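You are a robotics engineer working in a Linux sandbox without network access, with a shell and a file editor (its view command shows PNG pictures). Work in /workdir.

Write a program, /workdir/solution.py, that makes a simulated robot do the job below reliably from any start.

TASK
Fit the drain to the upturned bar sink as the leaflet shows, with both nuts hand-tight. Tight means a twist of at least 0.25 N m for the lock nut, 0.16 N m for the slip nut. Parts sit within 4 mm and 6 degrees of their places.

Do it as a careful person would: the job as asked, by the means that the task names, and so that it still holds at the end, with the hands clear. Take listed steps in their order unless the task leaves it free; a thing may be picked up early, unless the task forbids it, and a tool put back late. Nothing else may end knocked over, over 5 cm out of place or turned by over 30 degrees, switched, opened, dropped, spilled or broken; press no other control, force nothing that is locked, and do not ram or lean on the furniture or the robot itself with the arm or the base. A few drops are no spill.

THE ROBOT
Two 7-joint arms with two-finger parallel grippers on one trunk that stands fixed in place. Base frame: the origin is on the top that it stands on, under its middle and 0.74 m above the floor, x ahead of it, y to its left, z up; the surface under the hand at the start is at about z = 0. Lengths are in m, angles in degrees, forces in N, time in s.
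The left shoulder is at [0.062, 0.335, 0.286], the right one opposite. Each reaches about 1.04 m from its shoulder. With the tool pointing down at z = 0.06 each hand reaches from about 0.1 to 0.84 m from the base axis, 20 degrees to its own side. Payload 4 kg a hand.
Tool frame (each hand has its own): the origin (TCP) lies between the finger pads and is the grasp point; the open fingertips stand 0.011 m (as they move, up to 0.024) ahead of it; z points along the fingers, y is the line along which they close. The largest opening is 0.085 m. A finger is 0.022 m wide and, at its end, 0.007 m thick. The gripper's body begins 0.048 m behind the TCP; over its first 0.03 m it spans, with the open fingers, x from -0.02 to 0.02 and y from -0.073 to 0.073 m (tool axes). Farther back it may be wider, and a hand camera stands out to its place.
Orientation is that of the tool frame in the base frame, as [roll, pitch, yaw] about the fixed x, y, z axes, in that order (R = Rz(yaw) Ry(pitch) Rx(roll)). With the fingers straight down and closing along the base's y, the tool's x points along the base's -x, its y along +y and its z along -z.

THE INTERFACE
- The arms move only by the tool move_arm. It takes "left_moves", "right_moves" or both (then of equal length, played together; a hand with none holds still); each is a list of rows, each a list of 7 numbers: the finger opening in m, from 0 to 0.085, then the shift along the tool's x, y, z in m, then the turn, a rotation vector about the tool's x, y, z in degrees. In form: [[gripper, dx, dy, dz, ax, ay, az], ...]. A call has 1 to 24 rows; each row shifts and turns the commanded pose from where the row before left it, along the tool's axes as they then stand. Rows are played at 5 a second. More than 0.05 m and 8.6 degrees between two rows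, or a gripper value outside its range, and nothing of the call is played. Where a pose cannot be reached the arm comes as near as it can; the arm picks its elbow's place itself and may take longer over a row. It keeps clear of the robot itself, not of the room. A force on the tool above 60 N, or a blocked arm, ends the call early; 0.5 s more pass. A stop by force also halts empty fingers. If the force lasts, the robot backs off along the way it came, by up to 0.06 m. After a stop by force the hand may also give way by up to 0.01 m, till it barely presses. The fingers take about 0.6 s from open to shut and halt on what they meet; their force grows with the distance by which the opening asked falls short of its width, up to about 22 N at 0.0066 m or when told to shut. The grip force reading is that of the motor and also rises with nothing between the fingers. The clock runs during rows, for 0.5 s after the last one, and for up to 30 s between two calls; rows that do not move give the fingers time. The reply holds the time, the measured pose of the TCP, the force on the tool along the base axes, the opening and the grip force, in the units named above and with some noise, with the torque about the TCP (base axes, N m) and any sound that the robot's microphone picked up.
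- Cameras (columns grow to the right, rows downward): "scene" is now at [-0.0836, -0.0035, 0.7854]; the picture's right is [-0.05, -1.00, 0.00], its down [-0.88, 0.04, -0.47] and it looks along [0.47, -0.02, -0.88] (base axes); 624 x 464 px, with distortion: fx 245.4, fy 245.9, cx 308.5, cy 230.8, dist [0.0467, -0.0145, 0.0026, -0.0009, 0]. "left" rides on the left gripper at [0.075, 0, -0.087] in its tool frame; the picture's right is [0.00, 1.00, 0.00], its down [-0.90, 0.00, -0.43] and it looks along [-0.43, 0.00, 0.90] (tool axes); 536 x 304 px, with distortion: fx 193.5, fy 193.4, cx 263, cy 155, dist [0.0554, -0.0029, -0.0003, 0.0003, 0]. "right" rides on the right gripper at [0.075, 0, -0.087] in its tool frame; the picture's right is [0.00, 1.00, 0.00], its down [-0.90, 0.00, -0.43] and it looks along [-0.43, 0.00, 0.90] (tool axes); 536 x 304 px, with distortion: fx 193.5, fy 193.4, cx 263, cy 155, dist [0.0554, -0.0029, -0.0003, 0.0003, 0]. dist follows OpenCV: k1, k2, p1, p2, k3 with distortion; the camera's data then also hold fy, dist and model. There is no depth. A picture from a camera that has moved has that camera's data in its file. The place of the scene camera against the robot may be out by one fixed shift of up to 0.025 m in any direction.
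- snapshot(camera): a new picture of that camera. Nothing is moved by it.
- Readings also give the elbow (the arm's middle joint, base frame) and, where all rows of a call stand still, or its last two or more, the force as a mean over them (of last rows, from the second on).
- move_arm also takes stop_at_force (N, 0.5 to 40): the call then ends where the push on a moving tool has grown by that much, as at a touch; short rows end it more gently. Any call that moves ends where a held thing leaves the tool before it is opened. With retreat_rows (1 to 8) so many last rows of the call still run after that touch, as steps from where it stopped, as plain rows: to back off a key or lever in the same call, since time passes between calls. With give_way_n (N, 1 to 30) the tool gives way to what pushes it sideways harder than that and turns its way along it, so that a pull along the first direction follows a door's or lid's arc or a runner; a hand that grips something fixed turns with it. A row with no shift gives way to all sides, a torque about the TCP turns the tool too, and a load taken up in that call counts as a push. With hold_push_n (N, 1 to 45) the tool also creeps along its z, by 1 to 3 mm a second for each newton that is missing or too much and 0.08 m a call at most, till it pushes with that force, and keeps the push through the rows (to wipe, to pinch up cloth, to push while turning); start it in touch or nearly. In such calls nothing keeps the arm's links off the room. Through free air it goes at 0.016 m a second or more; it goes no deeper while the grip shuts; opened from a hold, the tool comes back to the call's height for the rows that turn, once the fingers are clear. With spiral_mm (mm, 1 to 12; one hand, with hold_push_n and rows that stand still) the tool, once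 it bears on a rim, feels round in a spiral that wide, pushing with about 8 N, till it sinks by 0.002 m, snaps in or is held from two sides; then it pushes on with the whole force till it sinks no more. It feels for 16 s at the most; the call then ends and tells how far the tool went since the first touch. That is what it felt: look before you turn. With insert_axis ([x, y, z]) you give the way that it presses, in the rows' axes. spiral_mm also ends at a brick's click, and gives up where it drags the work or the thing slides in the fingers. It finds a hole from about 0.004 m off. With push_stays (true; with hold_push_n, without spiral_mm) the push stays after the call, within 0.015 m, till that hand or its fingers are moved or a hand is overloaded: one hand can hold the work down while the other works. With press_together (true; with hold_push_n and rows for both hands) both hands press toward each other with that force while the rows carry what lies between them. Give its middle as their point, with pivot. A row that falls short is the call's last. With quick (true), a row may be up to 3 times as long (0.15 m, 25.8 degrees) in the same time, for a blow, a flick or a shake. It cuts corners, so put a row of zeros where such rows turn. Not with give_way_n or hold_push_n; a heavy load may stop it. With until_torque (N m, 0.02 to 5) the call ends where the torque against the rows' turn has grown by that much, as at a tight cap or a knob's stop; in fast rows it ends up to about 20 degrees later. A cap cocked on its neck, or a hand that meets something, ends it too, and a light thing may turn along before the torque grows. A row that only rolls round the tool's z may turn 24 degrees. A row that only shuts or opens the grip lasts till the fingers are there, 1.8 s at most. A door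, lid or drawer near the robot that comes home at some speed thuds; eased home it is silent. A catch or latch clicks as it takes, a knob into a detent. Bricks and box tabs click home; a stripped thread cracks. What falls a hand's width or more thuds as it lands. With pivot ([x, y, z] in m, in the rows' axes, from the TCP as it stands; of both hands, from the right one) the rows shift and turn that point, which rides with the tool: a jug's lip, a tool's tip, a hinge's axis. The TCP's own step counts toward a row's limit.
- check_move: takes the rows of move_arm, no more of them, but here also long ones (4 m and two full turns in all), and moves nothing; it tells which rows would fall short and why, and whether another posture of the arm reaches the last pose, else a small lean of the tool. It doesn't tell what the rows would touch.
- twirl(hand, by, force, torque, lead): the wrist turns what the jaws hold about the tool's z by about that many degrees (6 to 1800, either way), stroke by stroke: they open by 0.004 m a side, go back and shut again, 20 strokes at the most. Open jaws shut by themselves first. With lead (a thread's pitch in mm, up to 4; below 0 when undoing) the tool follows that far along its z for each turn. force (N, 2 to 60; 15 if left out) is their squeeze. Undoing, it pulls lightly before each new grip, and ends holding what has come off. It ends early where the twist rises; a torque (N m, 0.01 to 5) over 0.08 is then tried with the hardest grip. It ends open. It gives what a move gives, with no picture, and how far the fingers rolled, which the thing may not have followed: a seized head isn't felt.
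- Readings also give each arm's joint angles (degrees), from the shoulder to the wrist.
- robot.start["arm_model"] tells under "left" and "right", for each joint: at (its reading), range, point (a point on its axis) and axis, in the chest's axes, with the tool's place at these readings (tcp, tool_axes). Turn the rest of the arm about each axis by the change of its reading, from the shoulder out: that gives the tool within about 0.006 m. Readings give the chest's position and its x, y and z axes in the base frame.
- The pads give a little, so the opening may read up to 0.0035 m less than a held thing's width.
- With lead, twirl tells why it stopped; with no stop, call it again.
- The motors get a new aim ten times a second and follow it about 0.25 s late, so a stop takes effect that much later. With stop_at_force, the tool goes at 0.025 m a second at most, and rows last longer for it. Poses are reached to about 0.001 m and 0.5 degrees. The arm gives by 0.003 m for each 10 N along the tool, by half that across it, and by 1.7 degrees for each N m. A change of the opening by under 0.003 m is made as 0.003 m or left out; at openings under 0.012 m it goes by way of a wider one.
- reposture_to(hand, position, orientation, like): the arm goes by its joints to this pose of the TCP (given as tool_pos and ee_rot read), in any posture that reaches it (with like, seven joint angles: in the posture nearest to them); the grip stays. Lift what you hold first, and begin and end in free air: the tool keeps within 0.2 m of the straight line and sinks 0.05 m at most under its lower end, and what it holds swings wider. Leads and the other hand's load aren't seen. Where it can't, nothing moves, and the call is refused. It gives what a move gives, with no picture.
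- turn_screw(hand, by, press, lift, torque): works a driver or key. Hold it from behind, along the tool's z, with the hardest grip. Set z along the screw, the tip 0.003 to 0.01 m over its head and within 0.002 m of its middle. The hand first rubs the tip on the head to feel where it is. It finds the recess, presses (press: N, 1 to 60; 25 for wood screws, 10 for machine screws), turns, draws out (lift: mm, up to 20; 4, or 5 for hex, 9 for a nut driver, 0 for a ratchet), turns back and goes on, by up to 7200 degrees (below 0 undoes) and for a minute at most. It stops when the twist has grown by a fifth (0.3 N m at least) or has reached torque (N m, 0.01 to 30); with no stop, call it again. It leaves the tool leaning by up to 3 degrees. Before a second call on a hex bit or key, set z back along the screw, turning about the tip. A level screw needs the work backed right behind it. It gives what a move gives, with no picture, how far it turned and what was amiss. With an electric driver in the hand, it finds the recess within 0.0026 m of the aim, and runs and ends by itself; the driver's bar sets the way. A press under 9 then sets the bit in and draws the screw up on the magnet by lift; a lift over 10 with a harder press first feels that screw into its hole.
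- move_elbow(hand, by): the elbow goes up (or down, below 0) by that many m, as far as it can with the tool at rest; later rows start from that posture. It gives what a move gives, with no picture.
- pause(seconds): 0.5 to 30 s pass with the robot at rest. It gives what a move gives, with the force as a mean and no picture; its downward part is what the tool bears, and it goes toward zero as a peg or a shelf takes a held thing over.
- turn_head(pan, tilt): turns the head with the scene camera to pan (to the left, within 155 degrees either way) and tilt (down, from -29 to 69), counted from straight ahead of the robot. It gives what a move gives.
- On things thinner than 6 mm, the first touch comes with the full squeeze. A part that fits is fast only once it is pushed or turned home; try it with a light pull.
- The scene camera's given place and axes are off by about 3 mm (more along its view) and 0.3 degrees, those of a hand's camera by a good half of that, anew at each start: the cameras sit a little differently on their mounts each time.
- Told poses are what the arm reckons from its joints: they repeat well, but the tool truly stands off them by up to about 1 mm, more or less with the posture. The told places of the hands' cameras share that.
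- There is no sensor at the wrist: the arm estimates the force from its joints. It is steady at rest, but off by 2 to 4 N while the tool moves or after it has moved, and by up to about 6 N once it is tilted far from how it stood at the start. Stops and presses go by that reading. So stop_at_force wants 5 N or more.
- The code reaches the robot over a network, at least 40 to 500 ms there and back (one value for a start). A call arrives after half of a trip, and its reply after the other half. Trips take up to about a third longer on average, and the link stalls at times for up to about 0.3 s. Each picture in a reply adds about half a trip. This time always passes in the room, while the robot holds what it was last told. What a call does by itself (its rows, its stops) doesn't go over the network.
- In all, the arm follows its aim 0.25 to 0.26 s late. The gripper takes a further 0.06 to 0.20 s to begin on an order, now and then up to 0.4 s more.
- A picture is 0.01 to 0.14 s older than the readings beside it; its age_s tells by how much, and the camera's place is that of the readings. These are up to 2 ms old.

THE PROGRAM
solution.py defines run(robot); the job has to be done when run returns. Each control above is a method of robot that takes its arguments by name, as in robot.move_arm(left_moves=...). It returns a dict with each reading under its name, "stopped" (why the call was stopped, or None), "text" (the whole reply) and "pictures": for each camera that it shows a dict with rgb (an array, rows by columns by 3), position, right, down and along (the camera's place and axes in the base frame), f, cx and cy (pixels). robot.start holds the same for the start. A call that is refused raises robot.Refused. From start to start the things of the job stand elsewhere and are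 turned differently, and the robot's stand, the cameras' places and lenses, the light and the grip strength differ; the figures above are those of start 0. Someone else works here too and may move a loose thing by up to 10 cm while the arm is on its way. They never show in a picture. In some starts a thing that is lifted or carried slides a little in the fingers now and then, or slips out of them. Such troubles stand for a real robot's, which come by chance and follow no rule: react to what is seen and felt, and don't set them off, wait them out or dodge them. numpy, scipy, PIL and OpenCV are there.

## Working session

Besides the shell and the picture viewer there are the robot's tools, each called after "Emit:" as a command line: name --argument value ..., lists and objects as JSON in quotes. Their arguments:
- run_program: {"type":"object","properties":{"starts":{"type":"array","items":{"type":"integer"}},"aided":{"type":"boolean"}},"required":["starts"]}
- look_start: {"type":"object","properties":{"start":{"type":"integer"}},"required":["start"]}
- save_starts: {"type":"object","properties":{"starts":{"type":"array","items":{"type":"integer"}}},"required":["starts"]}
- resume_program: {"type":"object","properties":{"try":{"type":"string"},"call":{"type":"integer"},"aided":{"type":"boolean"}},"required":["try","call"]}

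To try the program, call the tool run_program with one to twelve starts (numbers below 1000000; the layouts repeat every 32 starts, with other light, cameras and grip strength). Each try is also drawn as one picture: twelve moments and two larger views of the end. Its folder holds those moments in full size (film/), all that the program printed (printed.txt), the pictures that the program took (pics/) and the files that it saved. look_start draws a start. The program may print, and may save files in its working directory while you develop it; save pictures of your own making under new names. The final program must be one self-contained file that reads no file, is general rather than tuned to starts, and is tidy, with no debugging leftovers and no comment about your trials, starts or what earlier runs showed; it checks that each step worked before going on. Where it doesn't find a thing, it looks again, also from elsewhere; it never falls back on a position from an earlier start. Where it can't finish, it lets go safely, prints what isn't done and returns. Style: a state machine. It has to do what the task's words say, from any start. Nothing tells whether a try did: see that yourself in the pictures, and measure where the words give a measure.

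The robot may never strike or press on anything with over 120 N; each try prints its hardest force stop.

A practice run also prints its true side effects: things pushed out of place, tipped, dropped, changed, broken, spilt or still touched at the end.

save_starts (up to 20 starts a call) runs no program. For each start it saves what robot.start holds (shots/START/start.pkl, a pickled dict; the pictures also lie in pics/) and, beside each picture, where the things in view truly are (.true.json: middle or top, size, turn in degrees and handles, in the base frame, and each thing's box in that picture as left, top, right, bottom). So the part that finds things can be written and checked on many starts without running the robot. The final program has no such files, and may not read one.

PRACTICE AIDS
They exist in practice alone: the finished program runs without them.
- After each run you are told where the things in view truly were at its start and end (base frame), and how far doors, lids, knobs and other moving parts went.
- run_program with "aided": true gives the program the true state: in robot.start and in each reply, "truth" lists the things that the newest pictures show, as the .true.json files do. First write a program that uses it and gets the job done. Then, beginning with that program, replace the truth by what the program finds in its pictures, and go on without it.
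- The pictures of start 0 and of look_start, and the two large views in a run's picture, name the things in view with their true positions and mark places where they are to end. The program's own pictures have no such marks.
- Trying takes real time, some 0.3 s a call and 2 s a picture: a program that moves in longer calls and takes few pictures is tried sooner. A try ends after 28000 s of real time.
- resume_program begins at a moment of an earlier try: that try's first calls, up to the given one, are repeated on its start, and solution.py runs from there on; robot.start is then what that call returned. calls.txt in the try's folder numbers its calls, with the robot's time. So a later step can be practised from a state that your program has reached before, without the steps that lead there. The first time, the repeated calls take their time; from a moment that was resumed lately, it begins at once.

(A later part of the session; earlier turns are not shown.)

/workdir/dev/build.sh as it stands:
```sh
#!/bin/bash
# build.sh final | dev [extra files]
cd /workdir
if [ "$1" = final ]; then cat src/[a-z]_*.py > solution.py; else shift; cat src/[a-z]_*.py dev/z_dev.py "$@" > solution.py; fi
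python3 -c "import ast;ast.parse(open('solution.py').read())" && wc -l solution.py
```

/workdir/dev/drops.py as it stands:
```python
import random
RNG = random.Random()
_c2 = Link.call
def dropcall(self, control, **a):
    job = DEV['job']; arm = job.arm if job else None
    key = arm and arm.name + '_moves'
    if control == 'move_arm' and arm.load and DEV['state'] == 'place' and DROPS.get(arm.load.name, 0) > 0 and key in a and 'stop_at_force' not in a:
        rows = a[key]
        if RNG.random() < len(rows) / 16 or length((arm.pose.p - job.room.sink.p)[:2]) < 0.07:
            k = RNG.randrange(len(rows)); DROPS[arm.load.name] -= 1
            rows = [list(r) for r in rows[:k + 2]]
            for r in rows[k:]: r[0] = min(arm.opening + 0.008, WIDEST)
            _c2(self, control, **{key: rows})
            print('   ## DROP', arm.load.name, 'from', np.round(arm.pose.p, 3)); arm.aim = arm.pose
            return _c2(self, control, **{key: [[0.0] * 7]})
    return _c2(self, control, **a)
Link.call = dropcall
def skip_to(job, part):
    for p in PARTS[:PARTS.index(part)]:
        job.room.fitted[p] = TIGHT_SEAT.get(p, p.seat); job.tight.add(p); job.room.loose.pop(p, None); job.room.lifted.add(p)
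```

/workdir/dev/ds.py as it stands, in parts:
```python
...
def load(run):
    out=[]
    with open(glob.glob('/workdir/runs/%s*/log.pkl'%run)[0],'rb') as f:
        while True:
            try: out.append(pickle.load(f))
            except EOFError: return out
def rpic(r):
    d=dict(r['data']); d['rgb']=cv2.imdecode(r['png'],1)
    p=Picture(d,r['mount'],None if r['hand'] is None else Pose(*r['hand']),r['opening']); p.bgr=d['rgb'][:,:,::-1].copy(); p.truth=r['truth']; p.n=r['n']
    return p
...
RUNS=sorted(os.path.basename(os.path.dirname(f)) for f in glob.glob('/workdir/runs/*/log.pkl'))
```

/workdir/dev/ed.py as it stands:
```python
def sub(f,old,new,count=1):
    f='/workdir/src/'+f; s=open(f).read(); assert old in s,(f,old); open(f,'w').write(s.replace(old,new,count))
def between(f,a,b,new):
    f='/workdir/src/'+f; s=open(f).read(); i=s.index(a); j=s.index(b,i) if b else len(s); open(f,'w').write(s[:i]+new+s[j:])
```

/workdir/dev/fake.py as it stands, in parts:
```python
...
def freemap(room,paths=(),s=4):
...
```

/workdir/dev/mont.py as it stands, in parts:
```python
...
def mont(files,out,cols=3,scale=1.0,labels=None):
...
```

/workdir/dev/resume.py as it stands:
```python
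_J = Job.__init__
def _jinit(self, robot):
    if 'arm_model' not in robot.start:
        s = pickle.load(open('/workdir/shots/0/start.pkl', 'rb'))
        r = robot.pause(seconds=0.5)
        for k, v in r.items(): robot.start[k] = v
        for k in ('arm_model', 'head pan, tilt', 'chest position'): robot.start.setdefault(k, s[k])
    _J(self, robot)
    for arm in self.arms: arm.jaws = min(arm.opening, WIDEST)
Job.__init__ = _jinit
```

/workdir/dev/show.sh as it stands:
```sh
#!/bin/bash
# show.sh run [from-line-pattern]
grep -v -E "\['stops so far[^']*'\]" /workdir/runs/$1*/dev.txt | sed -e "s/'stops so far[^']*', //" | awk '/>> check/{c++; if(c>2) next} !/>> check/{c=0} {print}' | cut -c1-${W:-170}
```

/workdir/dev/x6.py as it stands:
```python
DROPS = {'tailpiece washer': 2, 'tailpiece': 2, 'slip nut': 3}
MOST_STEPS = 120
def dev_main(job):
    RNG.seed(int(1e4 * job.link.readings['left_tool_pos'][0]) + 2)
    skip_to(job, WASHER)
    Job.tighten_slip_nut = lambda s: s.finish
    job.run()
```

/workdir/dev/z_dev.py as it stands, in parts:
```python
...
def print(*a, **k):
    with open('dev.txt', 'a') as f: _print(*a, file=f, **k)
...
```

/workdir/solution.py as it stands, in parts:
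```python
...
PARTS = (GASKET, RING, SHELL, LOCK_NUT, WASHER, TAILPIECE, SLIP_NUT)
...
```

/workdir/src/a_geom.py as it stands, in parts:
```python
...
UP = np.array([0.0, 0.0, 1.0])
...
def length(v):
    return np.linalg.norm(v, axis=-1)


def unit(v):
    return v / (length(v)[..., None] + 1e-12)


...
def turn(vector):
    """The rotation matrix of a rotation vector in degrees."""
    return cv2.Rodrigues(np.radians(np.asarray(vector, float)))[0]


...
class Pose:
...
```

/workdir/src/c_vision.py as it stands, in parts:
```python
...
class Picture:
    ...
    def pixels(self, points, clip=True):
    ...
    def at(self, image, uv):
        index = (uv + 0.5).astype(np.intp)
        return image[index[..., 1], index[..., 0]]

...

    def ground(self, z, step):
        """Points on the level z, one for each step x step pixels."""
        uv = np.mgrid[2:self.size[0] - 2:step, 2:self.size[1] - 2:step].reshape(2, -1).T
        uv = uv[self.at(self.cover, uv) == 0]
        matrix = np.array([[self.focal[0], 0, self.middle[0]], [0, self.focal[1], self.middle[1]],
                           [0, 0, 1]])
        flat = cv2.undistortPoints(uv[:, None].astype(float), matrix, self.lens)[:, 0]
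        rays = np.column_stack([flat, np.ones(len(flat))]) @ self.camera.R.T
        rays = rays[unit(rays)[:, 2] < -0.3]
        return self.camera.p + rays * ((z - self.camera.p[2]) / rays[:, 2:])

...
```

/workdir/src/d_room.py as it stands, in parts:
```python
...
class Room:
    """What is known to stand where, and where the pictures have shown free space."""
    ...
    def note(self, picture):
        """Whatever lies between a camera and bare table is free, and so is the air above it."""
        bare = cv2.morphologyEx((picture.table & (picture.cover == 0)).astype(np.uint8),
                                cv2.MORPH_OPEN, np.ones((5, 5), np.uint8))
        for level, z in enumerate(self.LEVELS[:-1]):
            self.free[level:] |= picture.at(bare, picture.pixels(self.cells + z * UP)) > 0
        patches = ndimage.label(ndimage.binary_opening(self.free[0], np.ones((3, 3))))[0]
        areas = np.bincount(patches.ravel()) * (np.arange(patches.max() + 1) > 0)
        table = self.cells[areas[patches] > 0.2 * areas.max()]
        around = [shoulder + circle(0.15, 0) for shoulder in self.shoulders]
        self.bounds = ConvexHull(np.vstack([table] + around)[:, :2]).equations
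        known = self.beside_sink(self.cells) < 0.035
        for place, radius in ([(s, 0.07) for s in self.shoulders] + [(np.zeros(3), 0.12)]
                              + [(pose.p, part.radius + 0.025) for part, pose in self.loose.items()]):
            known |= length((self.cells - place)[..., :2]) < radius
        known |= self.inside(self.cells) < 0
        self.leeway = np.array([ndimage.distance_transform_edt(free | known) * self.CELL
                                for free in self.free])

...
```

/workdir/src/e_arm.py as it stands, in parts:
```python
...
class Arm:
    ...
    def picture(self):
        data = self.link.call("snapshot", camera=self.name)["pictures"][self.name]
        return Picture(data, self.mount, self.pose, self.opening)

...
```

View /workdir/dev/m.png

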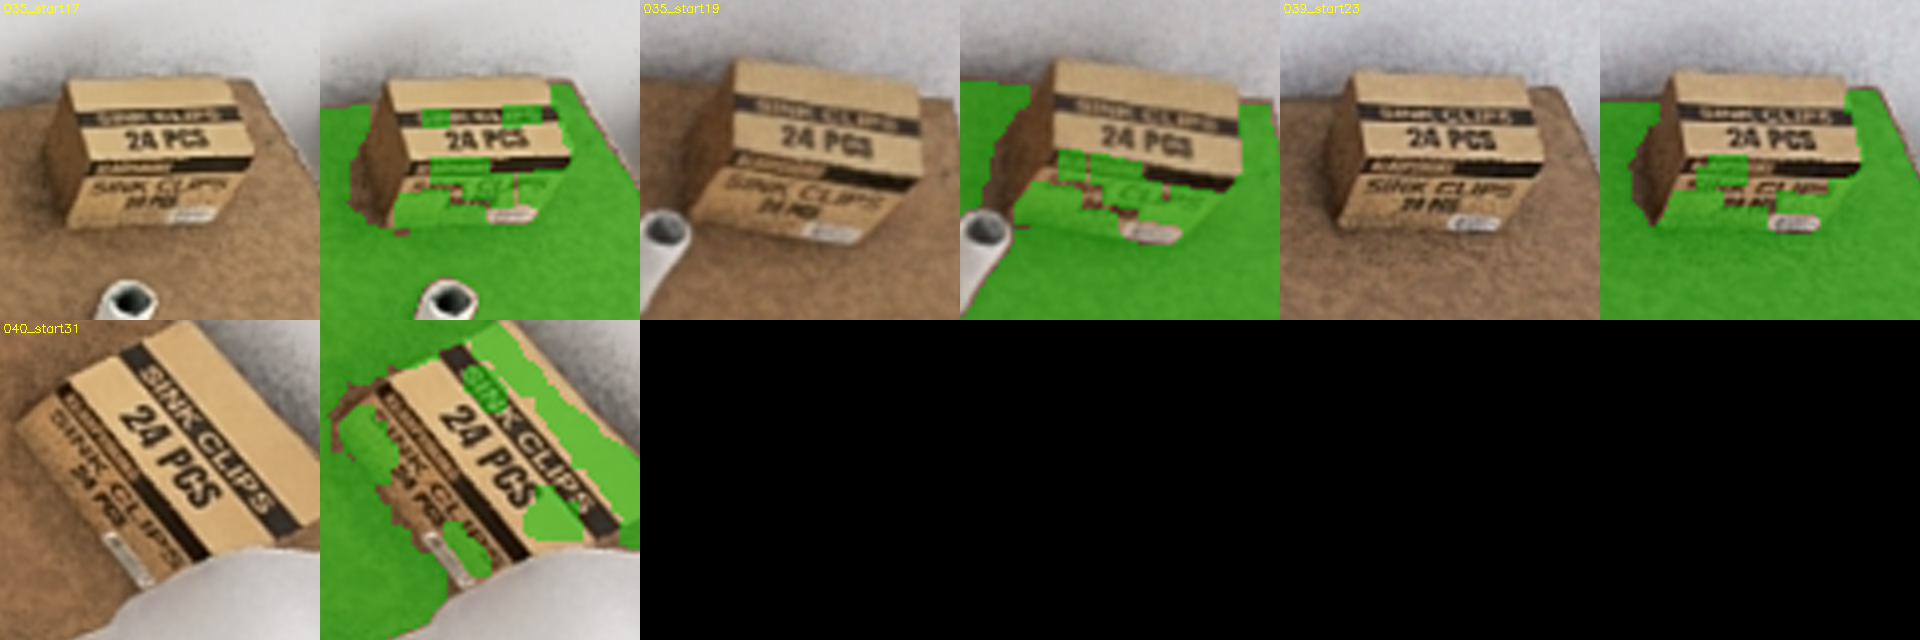

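```bash
cd /workdir/dev; export OMP_NUM_THREADS=1 OPENBLAS_NUM_THREADS=1; cat > t.py <<'E'
from fake import *
runs=[r for r in RUNS if r[:3] in('035','039','040','041')]
room=Room([np.array([.06,.33,.286]),np.array([.06,-.33,.286])],0)
V=[(5,5,0,9),(9,9,45,0.05),(9,21,45,0.05),(13,31,45,0.05),(9,21,45,0.035),(13,31,0,0.05),(13,31,55,0.05)]
ims=[]
for run in runs[::2]:
    L=[r for r in load(run) if r['state'] in('survey','find','pick','check')]
    T={}
    for r in L[::-1]: T.update(r['truth'])
    t=T.get('sink clip carton')
    if not t: continue
    q=np.abs((room.cells-t['centre'])@turn(t['yaw']*UP))[...,:2]-np.array(t['size'][:2])/2
    inb=q.max(-1)<0; gap=length(np.maximum(q,0))
    F=np.zeros((len(V),2,128,160),bool)
    for r in L[:60]:
        p=rpic(r); ray=p.camera.p-room.cells
        g=cv2.GaussianBlur(np.log(p.colour[...,1]),(0,0),1.0); con=np.hypot(*np.gradient(g))
        for v,(k0,k,el,c) in enumerate(V):
            bare=cv2.morphologyEx((p.table&(p.cover==0)&(con<c)).astype(np.uint8),cv2.MORPH_OPEN,np.ones((k if p.hand is not None else k0,)*2,np.uint8))
            for lv,z in enumerate((0,0.04)):
                ok=p.at(bare,p.pixels(room.cells+z*UP))>0
                if p.hand is not None: ok&=unit(ray-z*UP)[...,2]>np.sin(np.radians(el))
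                F[v,lv:]|=ok
    print(run,' | '.join('%3d%% %3d%% %4d'%(100*F[v,0][inb].mean(),100*F[v,1][inb].mean(),F[v,0].sum()) for v in range(len(V))),flush=True)
    for v in (0,2,3):
        im=np.dstack([F[v,0]*255]*3).astype(np.uint8); im[inb,0]=0; im[inb,2]=255; ims.append(cv2.resize(im[::-1,::-1],None,fx=2,fy=2,interpolation=0))
mont(ims[:24],'m.png',6,1,['']*24)
E
python3 t.py
```

```text
035_start10  97%  98% 6408 |  68%  78% 5587 |  51%  63% 5513 |  40%  49% 5424 |  42%  57% 4478 |  48%  57% 5740 |  35%  41% 5136
035_start14  75%  90% 6247 |   3%   5% 5263 |   0%   0% 5232 |   0%   0% 5149 |   0%   0% 4426 |   0%   0% 5596 |   0%   0% 4885
035_start17  93%  97% 6535 |  13%  24% 5690 |   8%  15% 5667 |   8%  14% 5603 |   2%   8% 5025 |   8%  14% 5919 |   8%   8% 5301
035_start19  87%  90% 6591 |   5%   5% 5630 |   5%   5% 5588 |   3%   3% 5492 |   0%   0% 4841 |   3%   3% 5804 |   3%   3% 5415
039_start21  76%  85% 6009 |   5%   6% 5164 |   2%   2% 5109 |   2%   2% 4992 |   0%   0% 4060 |   2%   2% 5354 |   2%   2% 4710
039_start23  75%  79% 6243 |   5%   5% 5042 |   2%   2% 4996 |   2%   2% 4821 |   0%   0% 2986 |   2%   2% 5363 |   2%   2% 4343
039_start25  90%  94% 6505 |  24%  24% 5944 |  24%  24% 5895 |  23%  23% 5812 |   3%   3% 5347 |  23%  23% 5956 |  23%  23% 5681
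040_start22  89%  95% 6441 |  12%  17% 5438 |   2%   2% 5393 |   2%   2% 5313 |   0%   0% 4873 |   2%   2% 5677 |   2%   2% 5083
040_start27  96%  98% 6674 |  39%  43% 5831 |  12%  12% 5752 |   9%   9% 5662 |   2%   2% 5114 |   9%   9% 5921 |   9%   9% 5436
040_start29  90%  91% 6283 |  25%  25% 5532 |   8%   8% 5501 |   3%   3% 5443 |   0%   0% 4633 |   3%   3% 5740 |   2%   2% 5177
040_start31  56%  64% 6228 |   6%   6% 5140 |   2%   2% 5105 |   2%   2% 4970 |   0%   0% 4008 |   2%   2% 5370 |   2%   2% 4740
```

View /workdir/dev/m.png

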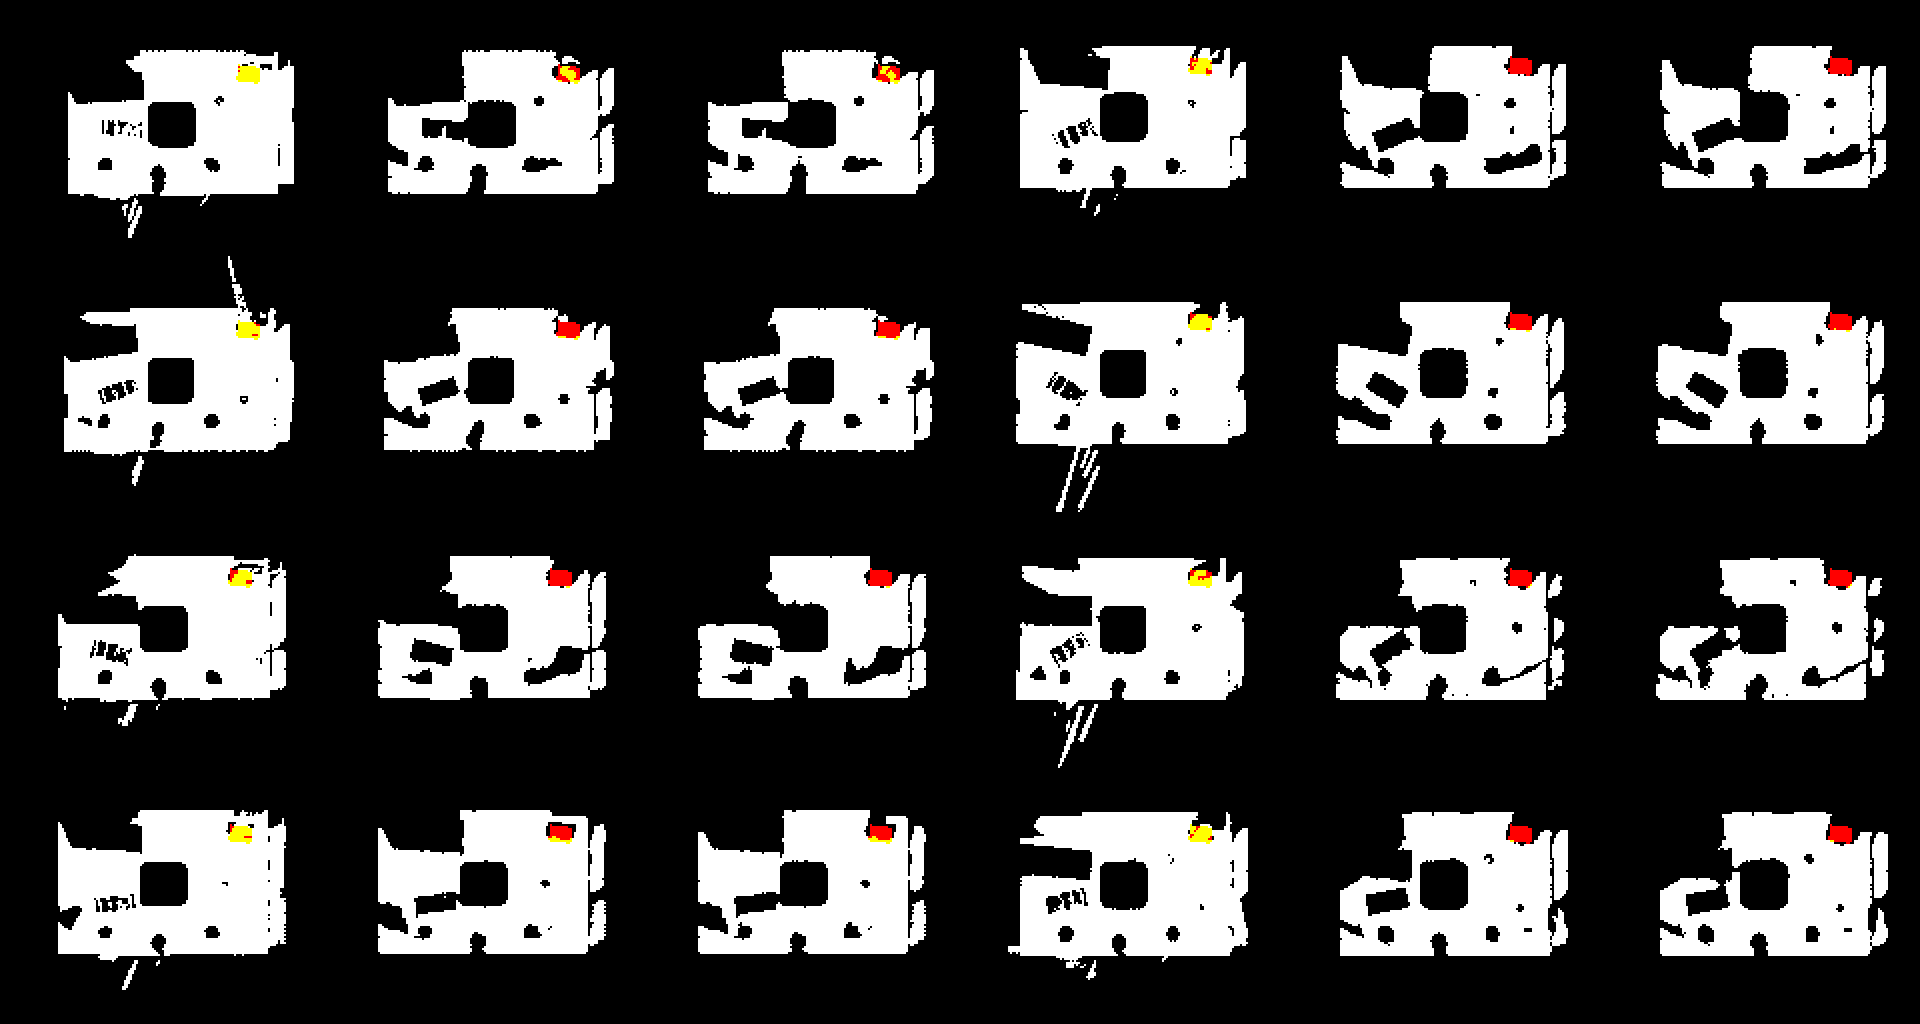

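```bash
cd /workdir/dev; export OMP_NUM_THREADS=1 OPENBLAS_NUM_THREADS=1; cat > t.py <<'E'
from ed import *
sub('c_vision.py','''    def ground(self, z, step):''','''    def bare(self, strict):
        """Where the table shows in whole patches; with strict, not printed card of its colour."""
        bare, size = self.table & (self.cover == 0), 5
        if strict and bare.any():
            contrast = np.hypot(*np.gradient(cv2.GaussianBlur(np.log(self.colour[..., 1]), (0, 0), 1.0)))
            bare &= contrast < max(0.05, 4.5 * np.median(contrast[bare]))
            size = 11 if self.hand is None else 25
        return cv2.morphologyEx(bare.astype(np.uint8), cv2.MORPH_OPEN, np.ones((size, size), np.uint8)) > 0

    def ground(self, z, step):''')
sub('d_room.py','''        bare = cv2.morphologyEx((picture.table & (picture.cover == 0)).astype(np.uint8),
                                cv2.MORPH_OPEN, np.ones((5, 5), np.uint8))
        for level, z in enumerate(self.LEVELS[:-1]):
            self.free[level:] |= picture.at(bare, picture.pixels(self.cells + z * UP)) > 0
''','''        for level, z in enumerate(self.LEVELS[:-1]):
            uv = picture.pixels(self.cells + z * UP)
            self.free[level:] |= picture.at(picture.bare(strict=z < 0.08), uv)
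''')
E
python3 t.py; cat > t.py <<'E'
from fake import *
runs=[r for r in RUNS if r[:3] in('035','039','040','041')]
ims=[]
for run in runs:
    room=Room([np.array([.06,.33,.286]),np.array([.06,-.33,.286])],0)
    L=[r for r in load(run) if r['state'] in('survey','find','pick','check')]
    T={}
    for r in L[::-1]: T.update(r['truth'])
    t=T.get('sink clip carton')
    if not t: continue
    q=np.abs((room.cells-t['centre'])@turn(t['yaw']*UP))[...,:2]-np.array(t['size'][:2])/2
    inb=q.max(-1)<0; room.sink=Pose(*L[3]['sink']); med=[];first=None
    t0=time.time()
    for k,r in enumerate(L[:50]):
        p=rpic(r); room.note(p)
        g=cv2.GaussianBlur(np.log(p.colour[...,1]),(0,0),1.0); med.append(np.median(np.hypot(*np.gradient(g))[p.table]))
        if k==1: first=room.free[0].sum(); im=freemap(room,s=2)[0]; ims.append(im)
    print(run,'%3d%% %3d%% %4d %4d'%(100*room.free[0][inb].mean(),100*room.free[1][inb].mean(),first,room.free[0].sum()),np.round([med[0],np.median(med),max(med)],4),round((time.time()-t0)/50,3),flush=True)
mont(ims[:24],'m.png',6,1,['']*24)
E
python3 t.py
```

```text
035_start10  63%  73% 4711 5966 [0.0177 0.0161 0.0184] 0.021
035_start12   3%   3% 4528 5662 [0.0181 0.0156 0.0189] 0.021
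035_start14   6%   6% 4727 5798 [0.017  0.0159 0.0183] 0.019
035_start16  31%  37% 5035 5992 [0.0187 0.0147 0.0187] 0.021
035_start17  19%  26% 4687 6114 [0.0189 0.0142 0.019 ] 0.024
035_start18  15%  20% 4603 5801 [0.0189 0.0149 0.0189] 0.019
035_start19  17%  17% 4564 5997 [0.0184 0.0175 0.0193] 0.026
035_start20   6%   6% 3969 5582 [0.0178 0.0164 0.0181] 0.018
039_start21  16%  16% 4369 5599 [0.017  0.0168 0.0197] 0.02
039_start22  15%  15% 4419 5637 [0.0171 0.0152 0.0188] 0.022
039_start23  18%  18% 4071 5732 [0.0211 0.0168 0.0211] 0.021
039_start24   0%   1% 4147 5307 [0.0184 0.0143 0.0184] 0.018
039_start25  31%  31% 4762 6121 [0.0165 0.0146 0.0167] 0.024
039_start26   2%   3% 4354 5569 [0.0163 0.0126 0.0163] 0.021
040_start22  13%  13% 4424 6004 [0.0171 0.0145 0.0187] 0.023
040_start26   5%   6% 4355 5759 [0.0163 0.0132 0.0163] 0.026
040_start27  36%  36% 4754 6132 [0.0166 0.0152 0.0172] 0.026
040_start28  48%  52% 4435 6172 [0.0168 0.0134 0.0173] 0.027
040_start29  28%  28% 4906 5895 [0.0189 0.0141 0.0189] 0.028
040_start30   5%   5% 4518 5625 [0.016  0.0144 0.017 ] 0.02
040_start31   7%   7% 4584 5621 [0.0185 0.0166 0.0185] 0.025
041_start29  48%  50% 4945 5893 [0.0188 0.014  0.0191] 0.028
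```

View /workdir/dev/m.png

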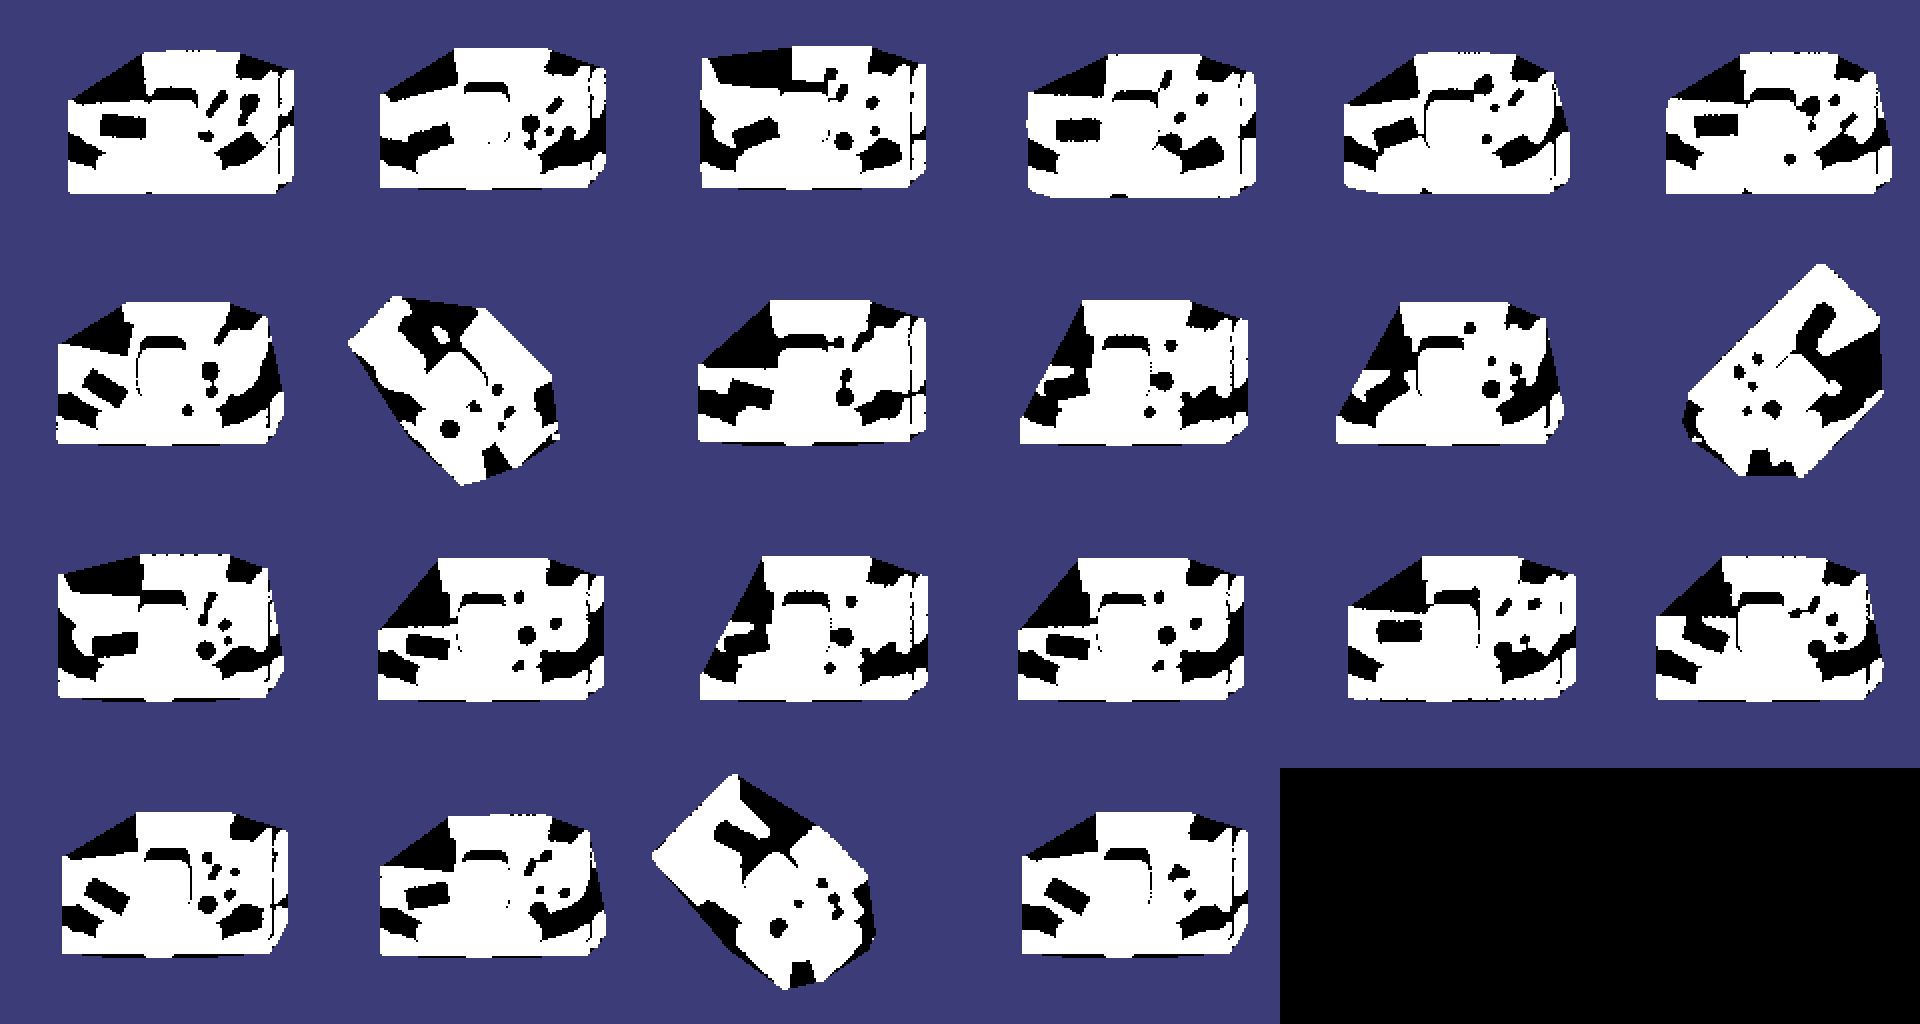

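```bash
cd /workdir/dev; python3 - <<'E'
from ed import *
sub('c_vision.py','''        if strict and bare.any():
            contrast = np.hypot(*np.gradient(cv2.GaussianBlur(np.log(self.colour[..., 1]), (0, 0), 1.0)))
            bare &= contrast < max(0.05, 4.5 * np.median(contrast[bare]))
''','''        if strict:
            shade = cv2.GaussianBlur(np.log(self.colour[..., 1]), (0, 0), 1.0)
            bare &= np.hypot(*np.gradient(shade)) < 0.06
''')
E
cd ..; dev/build.sh dev dev/drops.py dev/resume.py dev/x6.py
```

```text
2084 solution.py
```

Emit:
resume_program --try "040_start29" --call 241 --aided true

```text
start 29: the program ran to its end; ended at 1232 s after 442 calls; force stops 0; side effects: none; picture: runs/042_start29/film.png
truly, at the start (base frame, m): rubber gasket middle [0.313, 0.391, 0.02], turned -119.0 degrees; friction ring middle [0.247, 0.273, 0.019], turned -119.0 degrees; lock shell middle [0.229, -0.286, 0.021], turned -101.0 degrees; tailpiece washer middle [0.43, -0.45, 0.006], turned -74.0 degrees; flanged tailpiece middle [0.401, -0.311, 0.038], turned -8.0 degrees; lock nut middle [0.519, -0.282, 0.005], turned -59.0 degrees; slip nut middle [0.287, -0.42, 0.008], turned 66.0 degrees; bar sink middle [0.36, -0.03, 0.097], turned -90.0 degrees
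truly, at the end (base frame, m): rubber gasket middle [0.36, -0.029, 0.129], turned -125.0 degrees; friction ring middle [0.36, -0.03, 0.131], turned -119.0 degrees; lock shell middle [0.36, -0.03, 0.153], turned -102.0 degrees; flanged tailpiece middle [0.361, -0.03, 0.233], turned -45.0 degrees; lock nut middle [0.36, -0.03, 0.178], turned -48.0 degrees; slip nut middle [0.36, -0.03, 0.199], turned -33.0 degrees; seal rest middle [0.28, 0.332, 0.009], turned -119.0 degrees; drain leaflet middle [0.629, 0.364, 0.133], turned -82.0 degrees
Setback: the tailpiece washer slipped out of the jaws.
Setback: the tailpiece washer slipped out of the jaws.
Setback: the tailpiece slipped out of the jaws.
Setback: the tailpiece slipped out of the jaws.
The tailpiece is not in its place.
Setback: the slip nut slipped out of the jaws.
Setback: the slip nut slipped out of the jaws.
Setback: the slip nut slipped out of the jaws.
The slip nut is not in its place.
The slip nut is not in its place.
Not done: the slip nut is not tight.
```

```bash
cd /workdir; W=150 dev/show.sh 042_start29 | grep -v -E "travel|locate_sink|== fetch|fit_held kept" | sed -n 5,260p
```

```text
    22 calibrate 3 views [-0.0, 0.3, 3.2] [-0.03  0.03 -0.01] sink [360.8, -27.8]
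    27 best_match tailpiece washer e3 0.97 at [417.2, -385.5, 11.5] tilt 180 err [2.2, 1.5, -0.2] (true tilt 180)
== pick [tailpiece washer] call 27 t=567
    34 again 0.98 at [415.9, -387.3, 11.5] tilt 180 err [0.9, -0.3, -0.3] (true tilt 180)
    36 right feel_toward False left [-0.1, -0.5, -0.5] F [0.6, -1.1, -2.4]
    38 again 0.90 at [415.7, -386.8, 11.5] tilt 180 err [0.7, 0.2, -0.3] (true tilt 180)
    39 right grasp opening 0.0429 force 34.5 held [-3.1, 0.0, 17.9] slant -120
== set_aside [tailpiece washer] call 41 t=591
    47 right feel_toward False left [0.4, -0.5, 0.5] F [0.1, 0.9, -0.9] foot 0.0206
== find [tailpiece washer] call 49 t=608
    53 best_match tailpiece washer e3 0.95 at [419.9, -463.4, 0.0] tilt 0 err [0.9, 1.6, -0.2] (true tilt 0)
== pick [tailpiece washer] call 53 t=611
    57 again 0.94 at [419.4, -464.0, 0.0] tilt 0 err [0.4, 1.0, -0.2] (true tilt 0)
    59 right feel_toward False left [0.1, -0.4, -0.2] F [-0.2, -1.5, -1.7]
    61 again 0.81 at [419.2, -464.5, -0.0] tilt 0 err [0.2, 0.5, -0.3] (true tilt 0)
    62 right grasp opening 0.0336 force 34.8 held [6.0, 0.0, 29.8] slant -8
== place [tailpiece washer] call 64 t=626
     >> 66 move_arm ['heard: thud']
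   ## DROP tailpiece washer from [ 0.427 -0.155  0.252]
Setback: the tailpiece washer slipped out of the jaws.
== recover [tailpiece washer] call 67 t=631
== find [tailpiece washer] call 68 t=632
    73 best_match tailpiece washer e3 0.97 at [437.1, -178.3, 3.0] tilt 0 err [2.1, 1.7, -0.2] (true tilt 10)
== pick [tailpiece washer] call 73 t=640
    77 again 0.88 at [437.9, -180.6, 14.5] tilt 180 err [2.9, -0.6, -0.3] (true tilt 10)
== pick [tailpiece washer] call 77 t=644
    86 again 0.85 at [436.5, -179.5, 11.5] tilt 180 err [1.5, 0.5, -3.2] (true tilt 10)
    86 best_match tailpiece washer W e3 0.98 at [435.7, -177.4, 2.4] tilt 11 err [0.9, 1.5, -1.0] (true tilt 10)
== pick [tailpiece washer] call 86 t=663
    91 again 0.98 at [437.0, -178.9, 2.7] tilt 11 err [2.2, -0.0, -0.7] (true tilt 10)
    93 right feel_toward False left [0.8, -0.7, 0.1] F [-1.0, -1.5, -2.2]
    95 again 0.90 at [436.9, -179.2, 2.7] tilt 11 err [2.0, -0.3, -0.7] (true tilt 10)
    96 right grasp opening 0.0339 force 34.0 held [-9.6, 0.0, 29.5] slant 16
== place [tailpiece washer] call 98 t=681
     >> 100 move_arm ['heard: thud']
   ## DROP tailpiece washer from [ 0.444 -0.165  0.37 ]
Setback: the tailpiece washer slipped out of the jaws.
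== recover [tailpiece washer] call 101 t=687
== find [tailpiece washer] call 102 t=688
    108 best_match tailpiece washer e3 0.98 at [467.9, -183.3, 0.0] tilt 0 err [0.9, 2.7, -1.2] (true tilt 6)
== pick [tailpiece washer] call 108 t=697
    112 again 0.96 at [467.9, -182.7, 0.0] tilt 0 err [0.9, 3.3, -1.2] (true tilt 6)
    114 right feel_toward False left [1.0, -0.3, 0.7] F [-1.6, -2.1, -1.1]
    116 again 0.97 at [467.8, -182.6, 1.2] tilt 7 err [1.0, 2.8, -0.1] (true tilt 6)
    117 right grasp opening 0.0344 force 34.6 held [10.1, 0.0, 30.2] slant -16
== place [tailpiece washer] call 119 t=712
     >> 127 move_arm ['stopped in row 6 (right hand): the force on the tool changed by as much as was asked; the commanded pose now l']
    127 right feel_toward True left [1.6, -0.8, -2.0] F [0.2, 0.8, -1.9] foot 0.1890
== check [tailpiece washer] call 129 t=728
    133 fit_seated tailpiece washer [0.0, 0.0, 0.0] tilt 0 true [0.361, -0.03, 0.196] [0.191, 0.202] tilt 0 yaw 81.0
== find [tailpiece] call 133 t=731
    137 best_match tailpiece e3 0.88 at [403.5, -309.6, 0.0] tilt 0 err [2.5, 1.4, 0.0] (true tilt 0)
== pick [tailpiece] call 137 t=736
    141 again 0.95 at [403.1, -309.2, -0.0] tilt 0 err [2.1, 1.8, -0.0] (true tilt 0)
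    144 right feel_toward False left [-0.3, 0.1, -0.1] F [0.5, -1.2, -3.3]
    146 again 0.86 at [402.9, -309.3, -0.0] tilt 0 err [1.9, 1.7, -0.0] (true tilt 0)
    147 right grasp opening 0.0376 force 34.8 held [6.0, 0.0, 69.1] slant -8
== place [tailpiece] call 149 t=754
   ## DROP tailpiece from [ 0.416 -0.232  0.183]
Setback: the tailpiece slipped out of the jaws.
== recover [tailpiece] call 152 t=758
== find [tailpiece] call 153 t=759
    157 best_match tailpiece e3 0.88 at [417.6, -245.3, 0.0] tilt 0 err [1.6, 1.7, 0.0] (true tilt 0)
== pick [tailpiece] call 157 t=762
    161 again 0.90 at [417.5, -245.2, 0.0] tilt 0 err [1.5, 1.8, 0.0] (true tilt 0)
    163 right feel_toward False left [0.5, 0.0, 0.3] F [1.2, -1.1, -0.9]
    165 again 0.75 at [416.8, -245.6, -0.0] tilt 0 err [0.8, 1.4, -0.0] (true tilt 0)
    166 right grasp opening 0.0368 force 35.0 held [7.8, 0.0, 69.3] slant -8
== place [tailpiece] call 168 t=779
     >> 170 move_arm ['heard: thud']
   ## DROP tailpiece from [ 0.412 -0.158  0.304]
Setback: the tailpiece slipped out of the jaws.
== recover [tailpiece] call 171 t=785
== find [tailpiece] call 172 t=786
    176 best_match tailpiece e3 0.92 at [423.7, -204.8, 22.0] tilt 90 err [1.5, 1.8, 1.0] (true tilt 92)
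== pick [tailpiece] call 176 t=790
    180 again 0.45 at [421.7, -209.0, 22.0] tilt 90 err [1.1, -1.9, 1.0] (true tilt 92)
    180 best_match tailpiece W e3 0.42 at [428.1, -190.5, 22.0] tilt 90 err [30.2, 67.0, 1.0] (true tilt 92)
== find [tailpiece] call 180 t=797
    184 best_match tailpiece e3 0.93 at [424.0, -204.4, 22.0] tilt 90 err [1.5, 2.1, 1.0] (true tilt 92)
== pick [tailpiece] call 184 t=807
    191 again 0.95 at [423.1, -205.0, 22.0] tilt 90 err [0.5, 1.5, 1.0] (true tilt 92)
    193 right feel_toward False left [0.3, -0.6, -0.3] F [-0.8, -1.7, -1.4]
    195 again 0.90 at [423.4, -205.1, 22.0] tilt 90 err [0.9, 1.4, 1.0] (true tilt 92)
    196 right grasp opening 0.0368 force 34.9 held [27.3, 0.0, 39.9] slant -50
== set_aside [tailpiece] call 198 t=834
    203 right feel_toward False left [-0.2, -0.6, 0.3] F [1.5, 2.3, -1.7] foot 0.0008
== check [tailpiece] call 205 t=849
    213 fit_seated tailpiece None true [0.513, -0.287, 0.038] [0.0, 0.076] tilt 0 yaw -45.0
    213 best_match tailpiece e3 0.65 at [407.8, -59.0, 179.1] tilt 115 err [-135.4, 211.3, 125.0] (true tilt 0)
    217 best_match tailpiece W e3 0.00 ([0.513, -0.287, 0.038], 0)
The tailpiece is not in its place.
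    217 fit_seated tailpiece washer [0.0, 0.0, 0.0] tilt 0 true [0.361, -0.03, 0.196] [0.191, 0.202] tilt 0 yaw 81.0
== find [tailpiece] call 217 t=870
    221 best_match tailpiece e3 0.92 at [514.7, -285.2, 0.0] tilt 0 err [1.7, 1.8, 0.0] (true tilt 0)
== pick [tailpiece] call 221 t=882
    225 again 0.96 at [514.5, -285.3, 0.0] tilt 0 err [1.5, 1.7, 0.0] (true tilt 0)
    227 right feel_toward False left [0.4, -0.1, 0.1] F [-0.9, -0.9, -1.6]
    229 again 0.90 at [514.1, -286.0, 0.0] tilt 0 err [1.1, 1.0, 0.0] (true tilt 0)
    230 right grasp opening 0.0368 force 34.5 held [0.0, 0.0, 68.2] slant -0
== place [tailpiece] call 232 t=900
     >> 238 move_arm ['stopped in row 6 (right hand): the force on the tool changed by as much as was asked; the commanded pose now l']
    238 right feel_toward True left [0.2, 0.2, -11.0] F [0.3, 0.1, 0.1] foot 0.2020
     >> 242 move_arm ['stopped in row 6 (right hand): the force on the tool changed by as much as was asked; the commanded pose now l']
    242 right feel_toward True left [-0.4, -0.5, -11.0] F [0.8, -0.1, -1.0] foot 0.2020
     >> 247 move_arm ['stopped in row 6 (right hand): the force on the tool changed by as much as was asked; the commanded pose now l']
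    247 right feel_toward True left [-0.2, 0.3, -11.0] F [-1.7, 0.1, -2.9] foot 0.2020
     >> 251 move_arm ['stopped in row 6 (right hand): the force on the tool changed by as much as was asked; the commanded pose now l']
    251 right feel_toward True left [-0.3, -0.8, -11.0] F [1.5, -1.2, -0.8] foot 0.2020
     >> 255 move_arm ['stopped in row 7 (right hand): the force on the tool changed by as much as was asked; the commanded pose now l']
    255 right feel_toward True left [0.4, 0.7, -3.7] F [0.0, 0.3, -2.5] foot 0.1947
== check [tailpiece] call 257 t=935
    261 fit_seated tailpiece [0.0, 0.0, 0.0] tilt 0 true [0.36, -0.03, 0.233] [0.195, 0.271] tilt 0 yaw -45.0
== find [slip nut] call 261 t=938
    267 best_match slip nut e3 0.98 at [289.7, -419.2, 0.0] tilt 0 err [2.7, 0.8, -0.5] (true tilt 0)
== pick [slip nut] call 267 t=946
    271 again 0.93 at [289.1, -418.8, -0.0] tilt 0 err [2.1, 1.2, -0.5] (true tilt 0)
    273 right feel_toward False left [0.3, 0.3, 0.4] F [-0.8, 1.5, -2.3]
    275 again 0.84 at [287.8, -419.6, -0.0] tilt 0 err [0.8, 0.4, -0.5] (true tilt 0)
    276 right grasp opening 0.0573 force 34.6 held [4.3, 0.0, 24.8] slant -16
== place [slip nut] call 278 t=961
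     >> 280 move_arm ['heard: thud']
   ## DROP slip nut from [ 0.386 -0.179  0.268]
Setback: the slip nut slipped out of the jaws.
== recover [slip nut] call 281 t=966
== find [slip nut] call 282 t=968
    286 best_match slip nut e3 0.97 at [394.2, -228.6, 0.0] tilt 0 err [1.2, 1.4, -0.5] (true tilt 0)
== pick [slip nut] call 286 t=971
    304 calibrate 3 views [0.9, 1.6, 2.4] [-0.08  0.05  0.  ] sink [360.6, -29.1]
    309 again 0.96 at [393.4, -229.7, 0.0] tilt 0 err [0.4, 0.3, -0.5] (true tilt 0)
    312 left feel_toward False left [-0.1, 0.1, 1.4] F [0.4, 0.8, -0.5]
    315 again 0.87 at [393.6, -229.7, 0.0] tilt 0 err [0.6, 0.3, -0.5] (true tilt 0)
    316 left grasp opening 0.0576 force 34.5 held [-0.6, 0.0, 22.9] slant 0
== place [slip nut] call 318 t=1024
     >> 320 move_arm ['heard: thud']
   ## DROP slip nut from [ 0.393 -0.199  0.201]
Setback: the slip nut slipped out of the jaws.
== recover [slip nut] call 321 t=1028
== find [slip nut] call 322 t=1030
    327 best_match slip nut e3 0.97 at [395.7, -226.5, 0.0] tilt 0 err [-0.3, 1.5, -0.5] (true tilt 0)
== pick [slip nut] call 327 t=1034
    331 again 0.96 at [395.5, -226.7, -0.0] tilt 0 err [-0.5, 1.3, -0.5] (true tilt 0)
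    333 left feel_toward False left [0.0, 0.0, 0.4] F [0.9, 0.5, -0.8]
    335 again 0.86 at [395.0, -225.5, -1.7] tilt 3 err [-0.9, 2.0, -2.2] (true tilt 0)
    336 left grasp opening 0.0573 force 34.6 held [-0.2, 0.0, 22.8] slant -0
== place [slip nut] call 338 t=1049
     >> 340 move_arm ['heard: thud, thud']
   ## DROP slip nut from [ 0.384 -0.125  0.272]
Setback: the slip nut slipped out of the jaws.
== recover [slip nut] call 341 t=1054
== check [slip nut] call 343 t=1057
    347 fit_seated slip nut None true [0.388, -0.237, 0.008] [0.0, 0.015] tilt 180 yaw -73.0
    347 best_match slip nut e3 0.53 at [358.9, -36.9, 255.1] tilt 18 err [-30.4, 202.0, 254.3] (true tilt 180)
The slip nut is not in its place.
    347 fit_seated tailpiece [0.0, 0.0, 0.0] tilt 0 true [0.36, -0.03, 0.233] [0.195, 0.271] tilt 0 yaw -45.0
== find [slip nut] call 347 t=1060
    351 best_match slip nut e3 0.98 at [388.4, -235.4, 0.0] tilt 0 err [0.4, 1.6, -0.5] (true tilt 180)
== pick [slip nut] call 351 t=1070
    355 again 0.26 at [389.5, -235.0, 0.0] tilt 0 err [1.5, 2.0, -0.5] (true tilt 180)
    355 best_match slip nut W e3 0.78 at [388.3, -235.3, 15.0] tilt 180 err [0.3, 1.7, -0.5] (true tilt 180)
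== pick [slip nut] call 355 t=1075
    367 again 0.79 at [389.3, -237.4, 15.0] tilt 180 err [1.3, -0.4, -0.5] (true tilt 180)
    367 best_match slip nut W e3 0.75 at [389.4, -237.4, 15.0] tilt 180 err [1.4, -0.4, -0.5] (true tilt 180)
    370 right feel_toward False left [-1.1, -0.4, -0.0] F [-0.1, -1.0, -0.7]
    372 again 0.66 at [389.7, -236.3, 15.0] tilt 180 err [1.7, 0.7, -0.5] (true tilt 180)
    373 right grasp opening 0.0573 force 34.4 held [0.7, 0.0, 13.7] slant -120
== set_aside [slip nut] call 375 t=1123
    381 right feel_toward False left [0.3, -0.2, -0.2] F [-2.4, 0.1, 0.2] foot 0.0347
== check [slip nut] call 383 t=1139
    387 fit_seated slip nut None true [0.387, -0.287, 0.008] [0.0, 0.015] tilt 0 yaw -40.0
    387 best_match slip nut e3 0.44 at [316.6, -48.2, 273.3] tilt 90 err [-69.9, 246.3, 265.3] (true tilt 0)
The slip nut is not in its place.
    387 fit_seated tailpiece [0.0, 0.0, 0.0] tilt 0 true [0.36, -0.03, 0.233] [0.195, 0.271] tilt 0 yaw -45.0
== find [slip nut] call 387 t=1143
    391 best_match slip nut e3 0.97 at [388.3, -284.7, 0.0] tilt 0 err [1.3, 2.3, -0.5] (true tilt 0)
== pick [slip nut] call 391 t=1153
    395 again 0.95 at [387.5, -285.4, -0.0] tilt 0 err [0.5, 1.6, -0.5] (true tilt 0)
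    397 right feel_toward False left [0.9, -0.2, -0.5] F [-0.7, 0.1, -1.2]
    400 again 0.91 at [387.8, -285.9, -0.0] tilt 0 err [0.8, 1.1, -0.5] (true tilt 0)
    401 right grasp opening 0.0576 force 34.8 held [0.5, 0.0, 23.9] slant -8
== place [slip nut] call 403 t=1169
     >> 411 move_arm ['stopped in row 11 (right hand): the force on the tool changed by as much as was asked; the commanded pose now ']
    411 right feel_toward True left [0.1, -0.0, -50.1] F [2.2, 0.7, -2.3] foot 0.2578
     >> 415 move_arm ['stopped in row 10 (right hand): the force on the tool changed by as much as was asked; the commanded pose now ']
    415 right feel_toward True left [-0.0, -0.0, -50.1] F [-1.4, 0.8, -1.2] foot 0.2578
     >> 419 move_arm ['stopped in row 10 (right hand): the force on the tool changed by as much as was asked; the commanded pose now ']
    419 right feel_toward True left [-0.3, -0.3, -50.9] F [0.4, -0.7, -1.1] foot 0.2586
     >> 424 move_arm ['stopped in row 10 (right hand): the force on the tool changed by as much as was asked; the commanded pose now ']
    424 right feel_toward True left [-0.0, 0.0, -50.8] F [-2.0, 0.5, -1.4] foot 0.2585
    429 right feel_toward False left [0.9, 0.0, 1.7] F [-2.2, 0.0, -1.9] foot 0.2060
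== check [slip nut] call 431 t=1214
    435 fit_seated slip nut [0.0, 0.0, 0.0] tilt 0 true [0.36, -0.03, 0.199] [0.192, 0.207] tilt 0 yaw -33.0
== finish [slip nut] call 435 t=1218
Not done: the slip nut is not tight.
```

```bash
cd /workdir; cat > dev/x7.py <<'E'
DROPS = {p.name: 1 for p in PARTS}
def dev_main(job):
    RNG.seed(int(1e4 * job.link.readings['left_tool_pos'][0]) + 5)
    job.run()
E
dev/build.sh dev dev/drops.py dev/x7.py
```

```text
2071 solution.py
```

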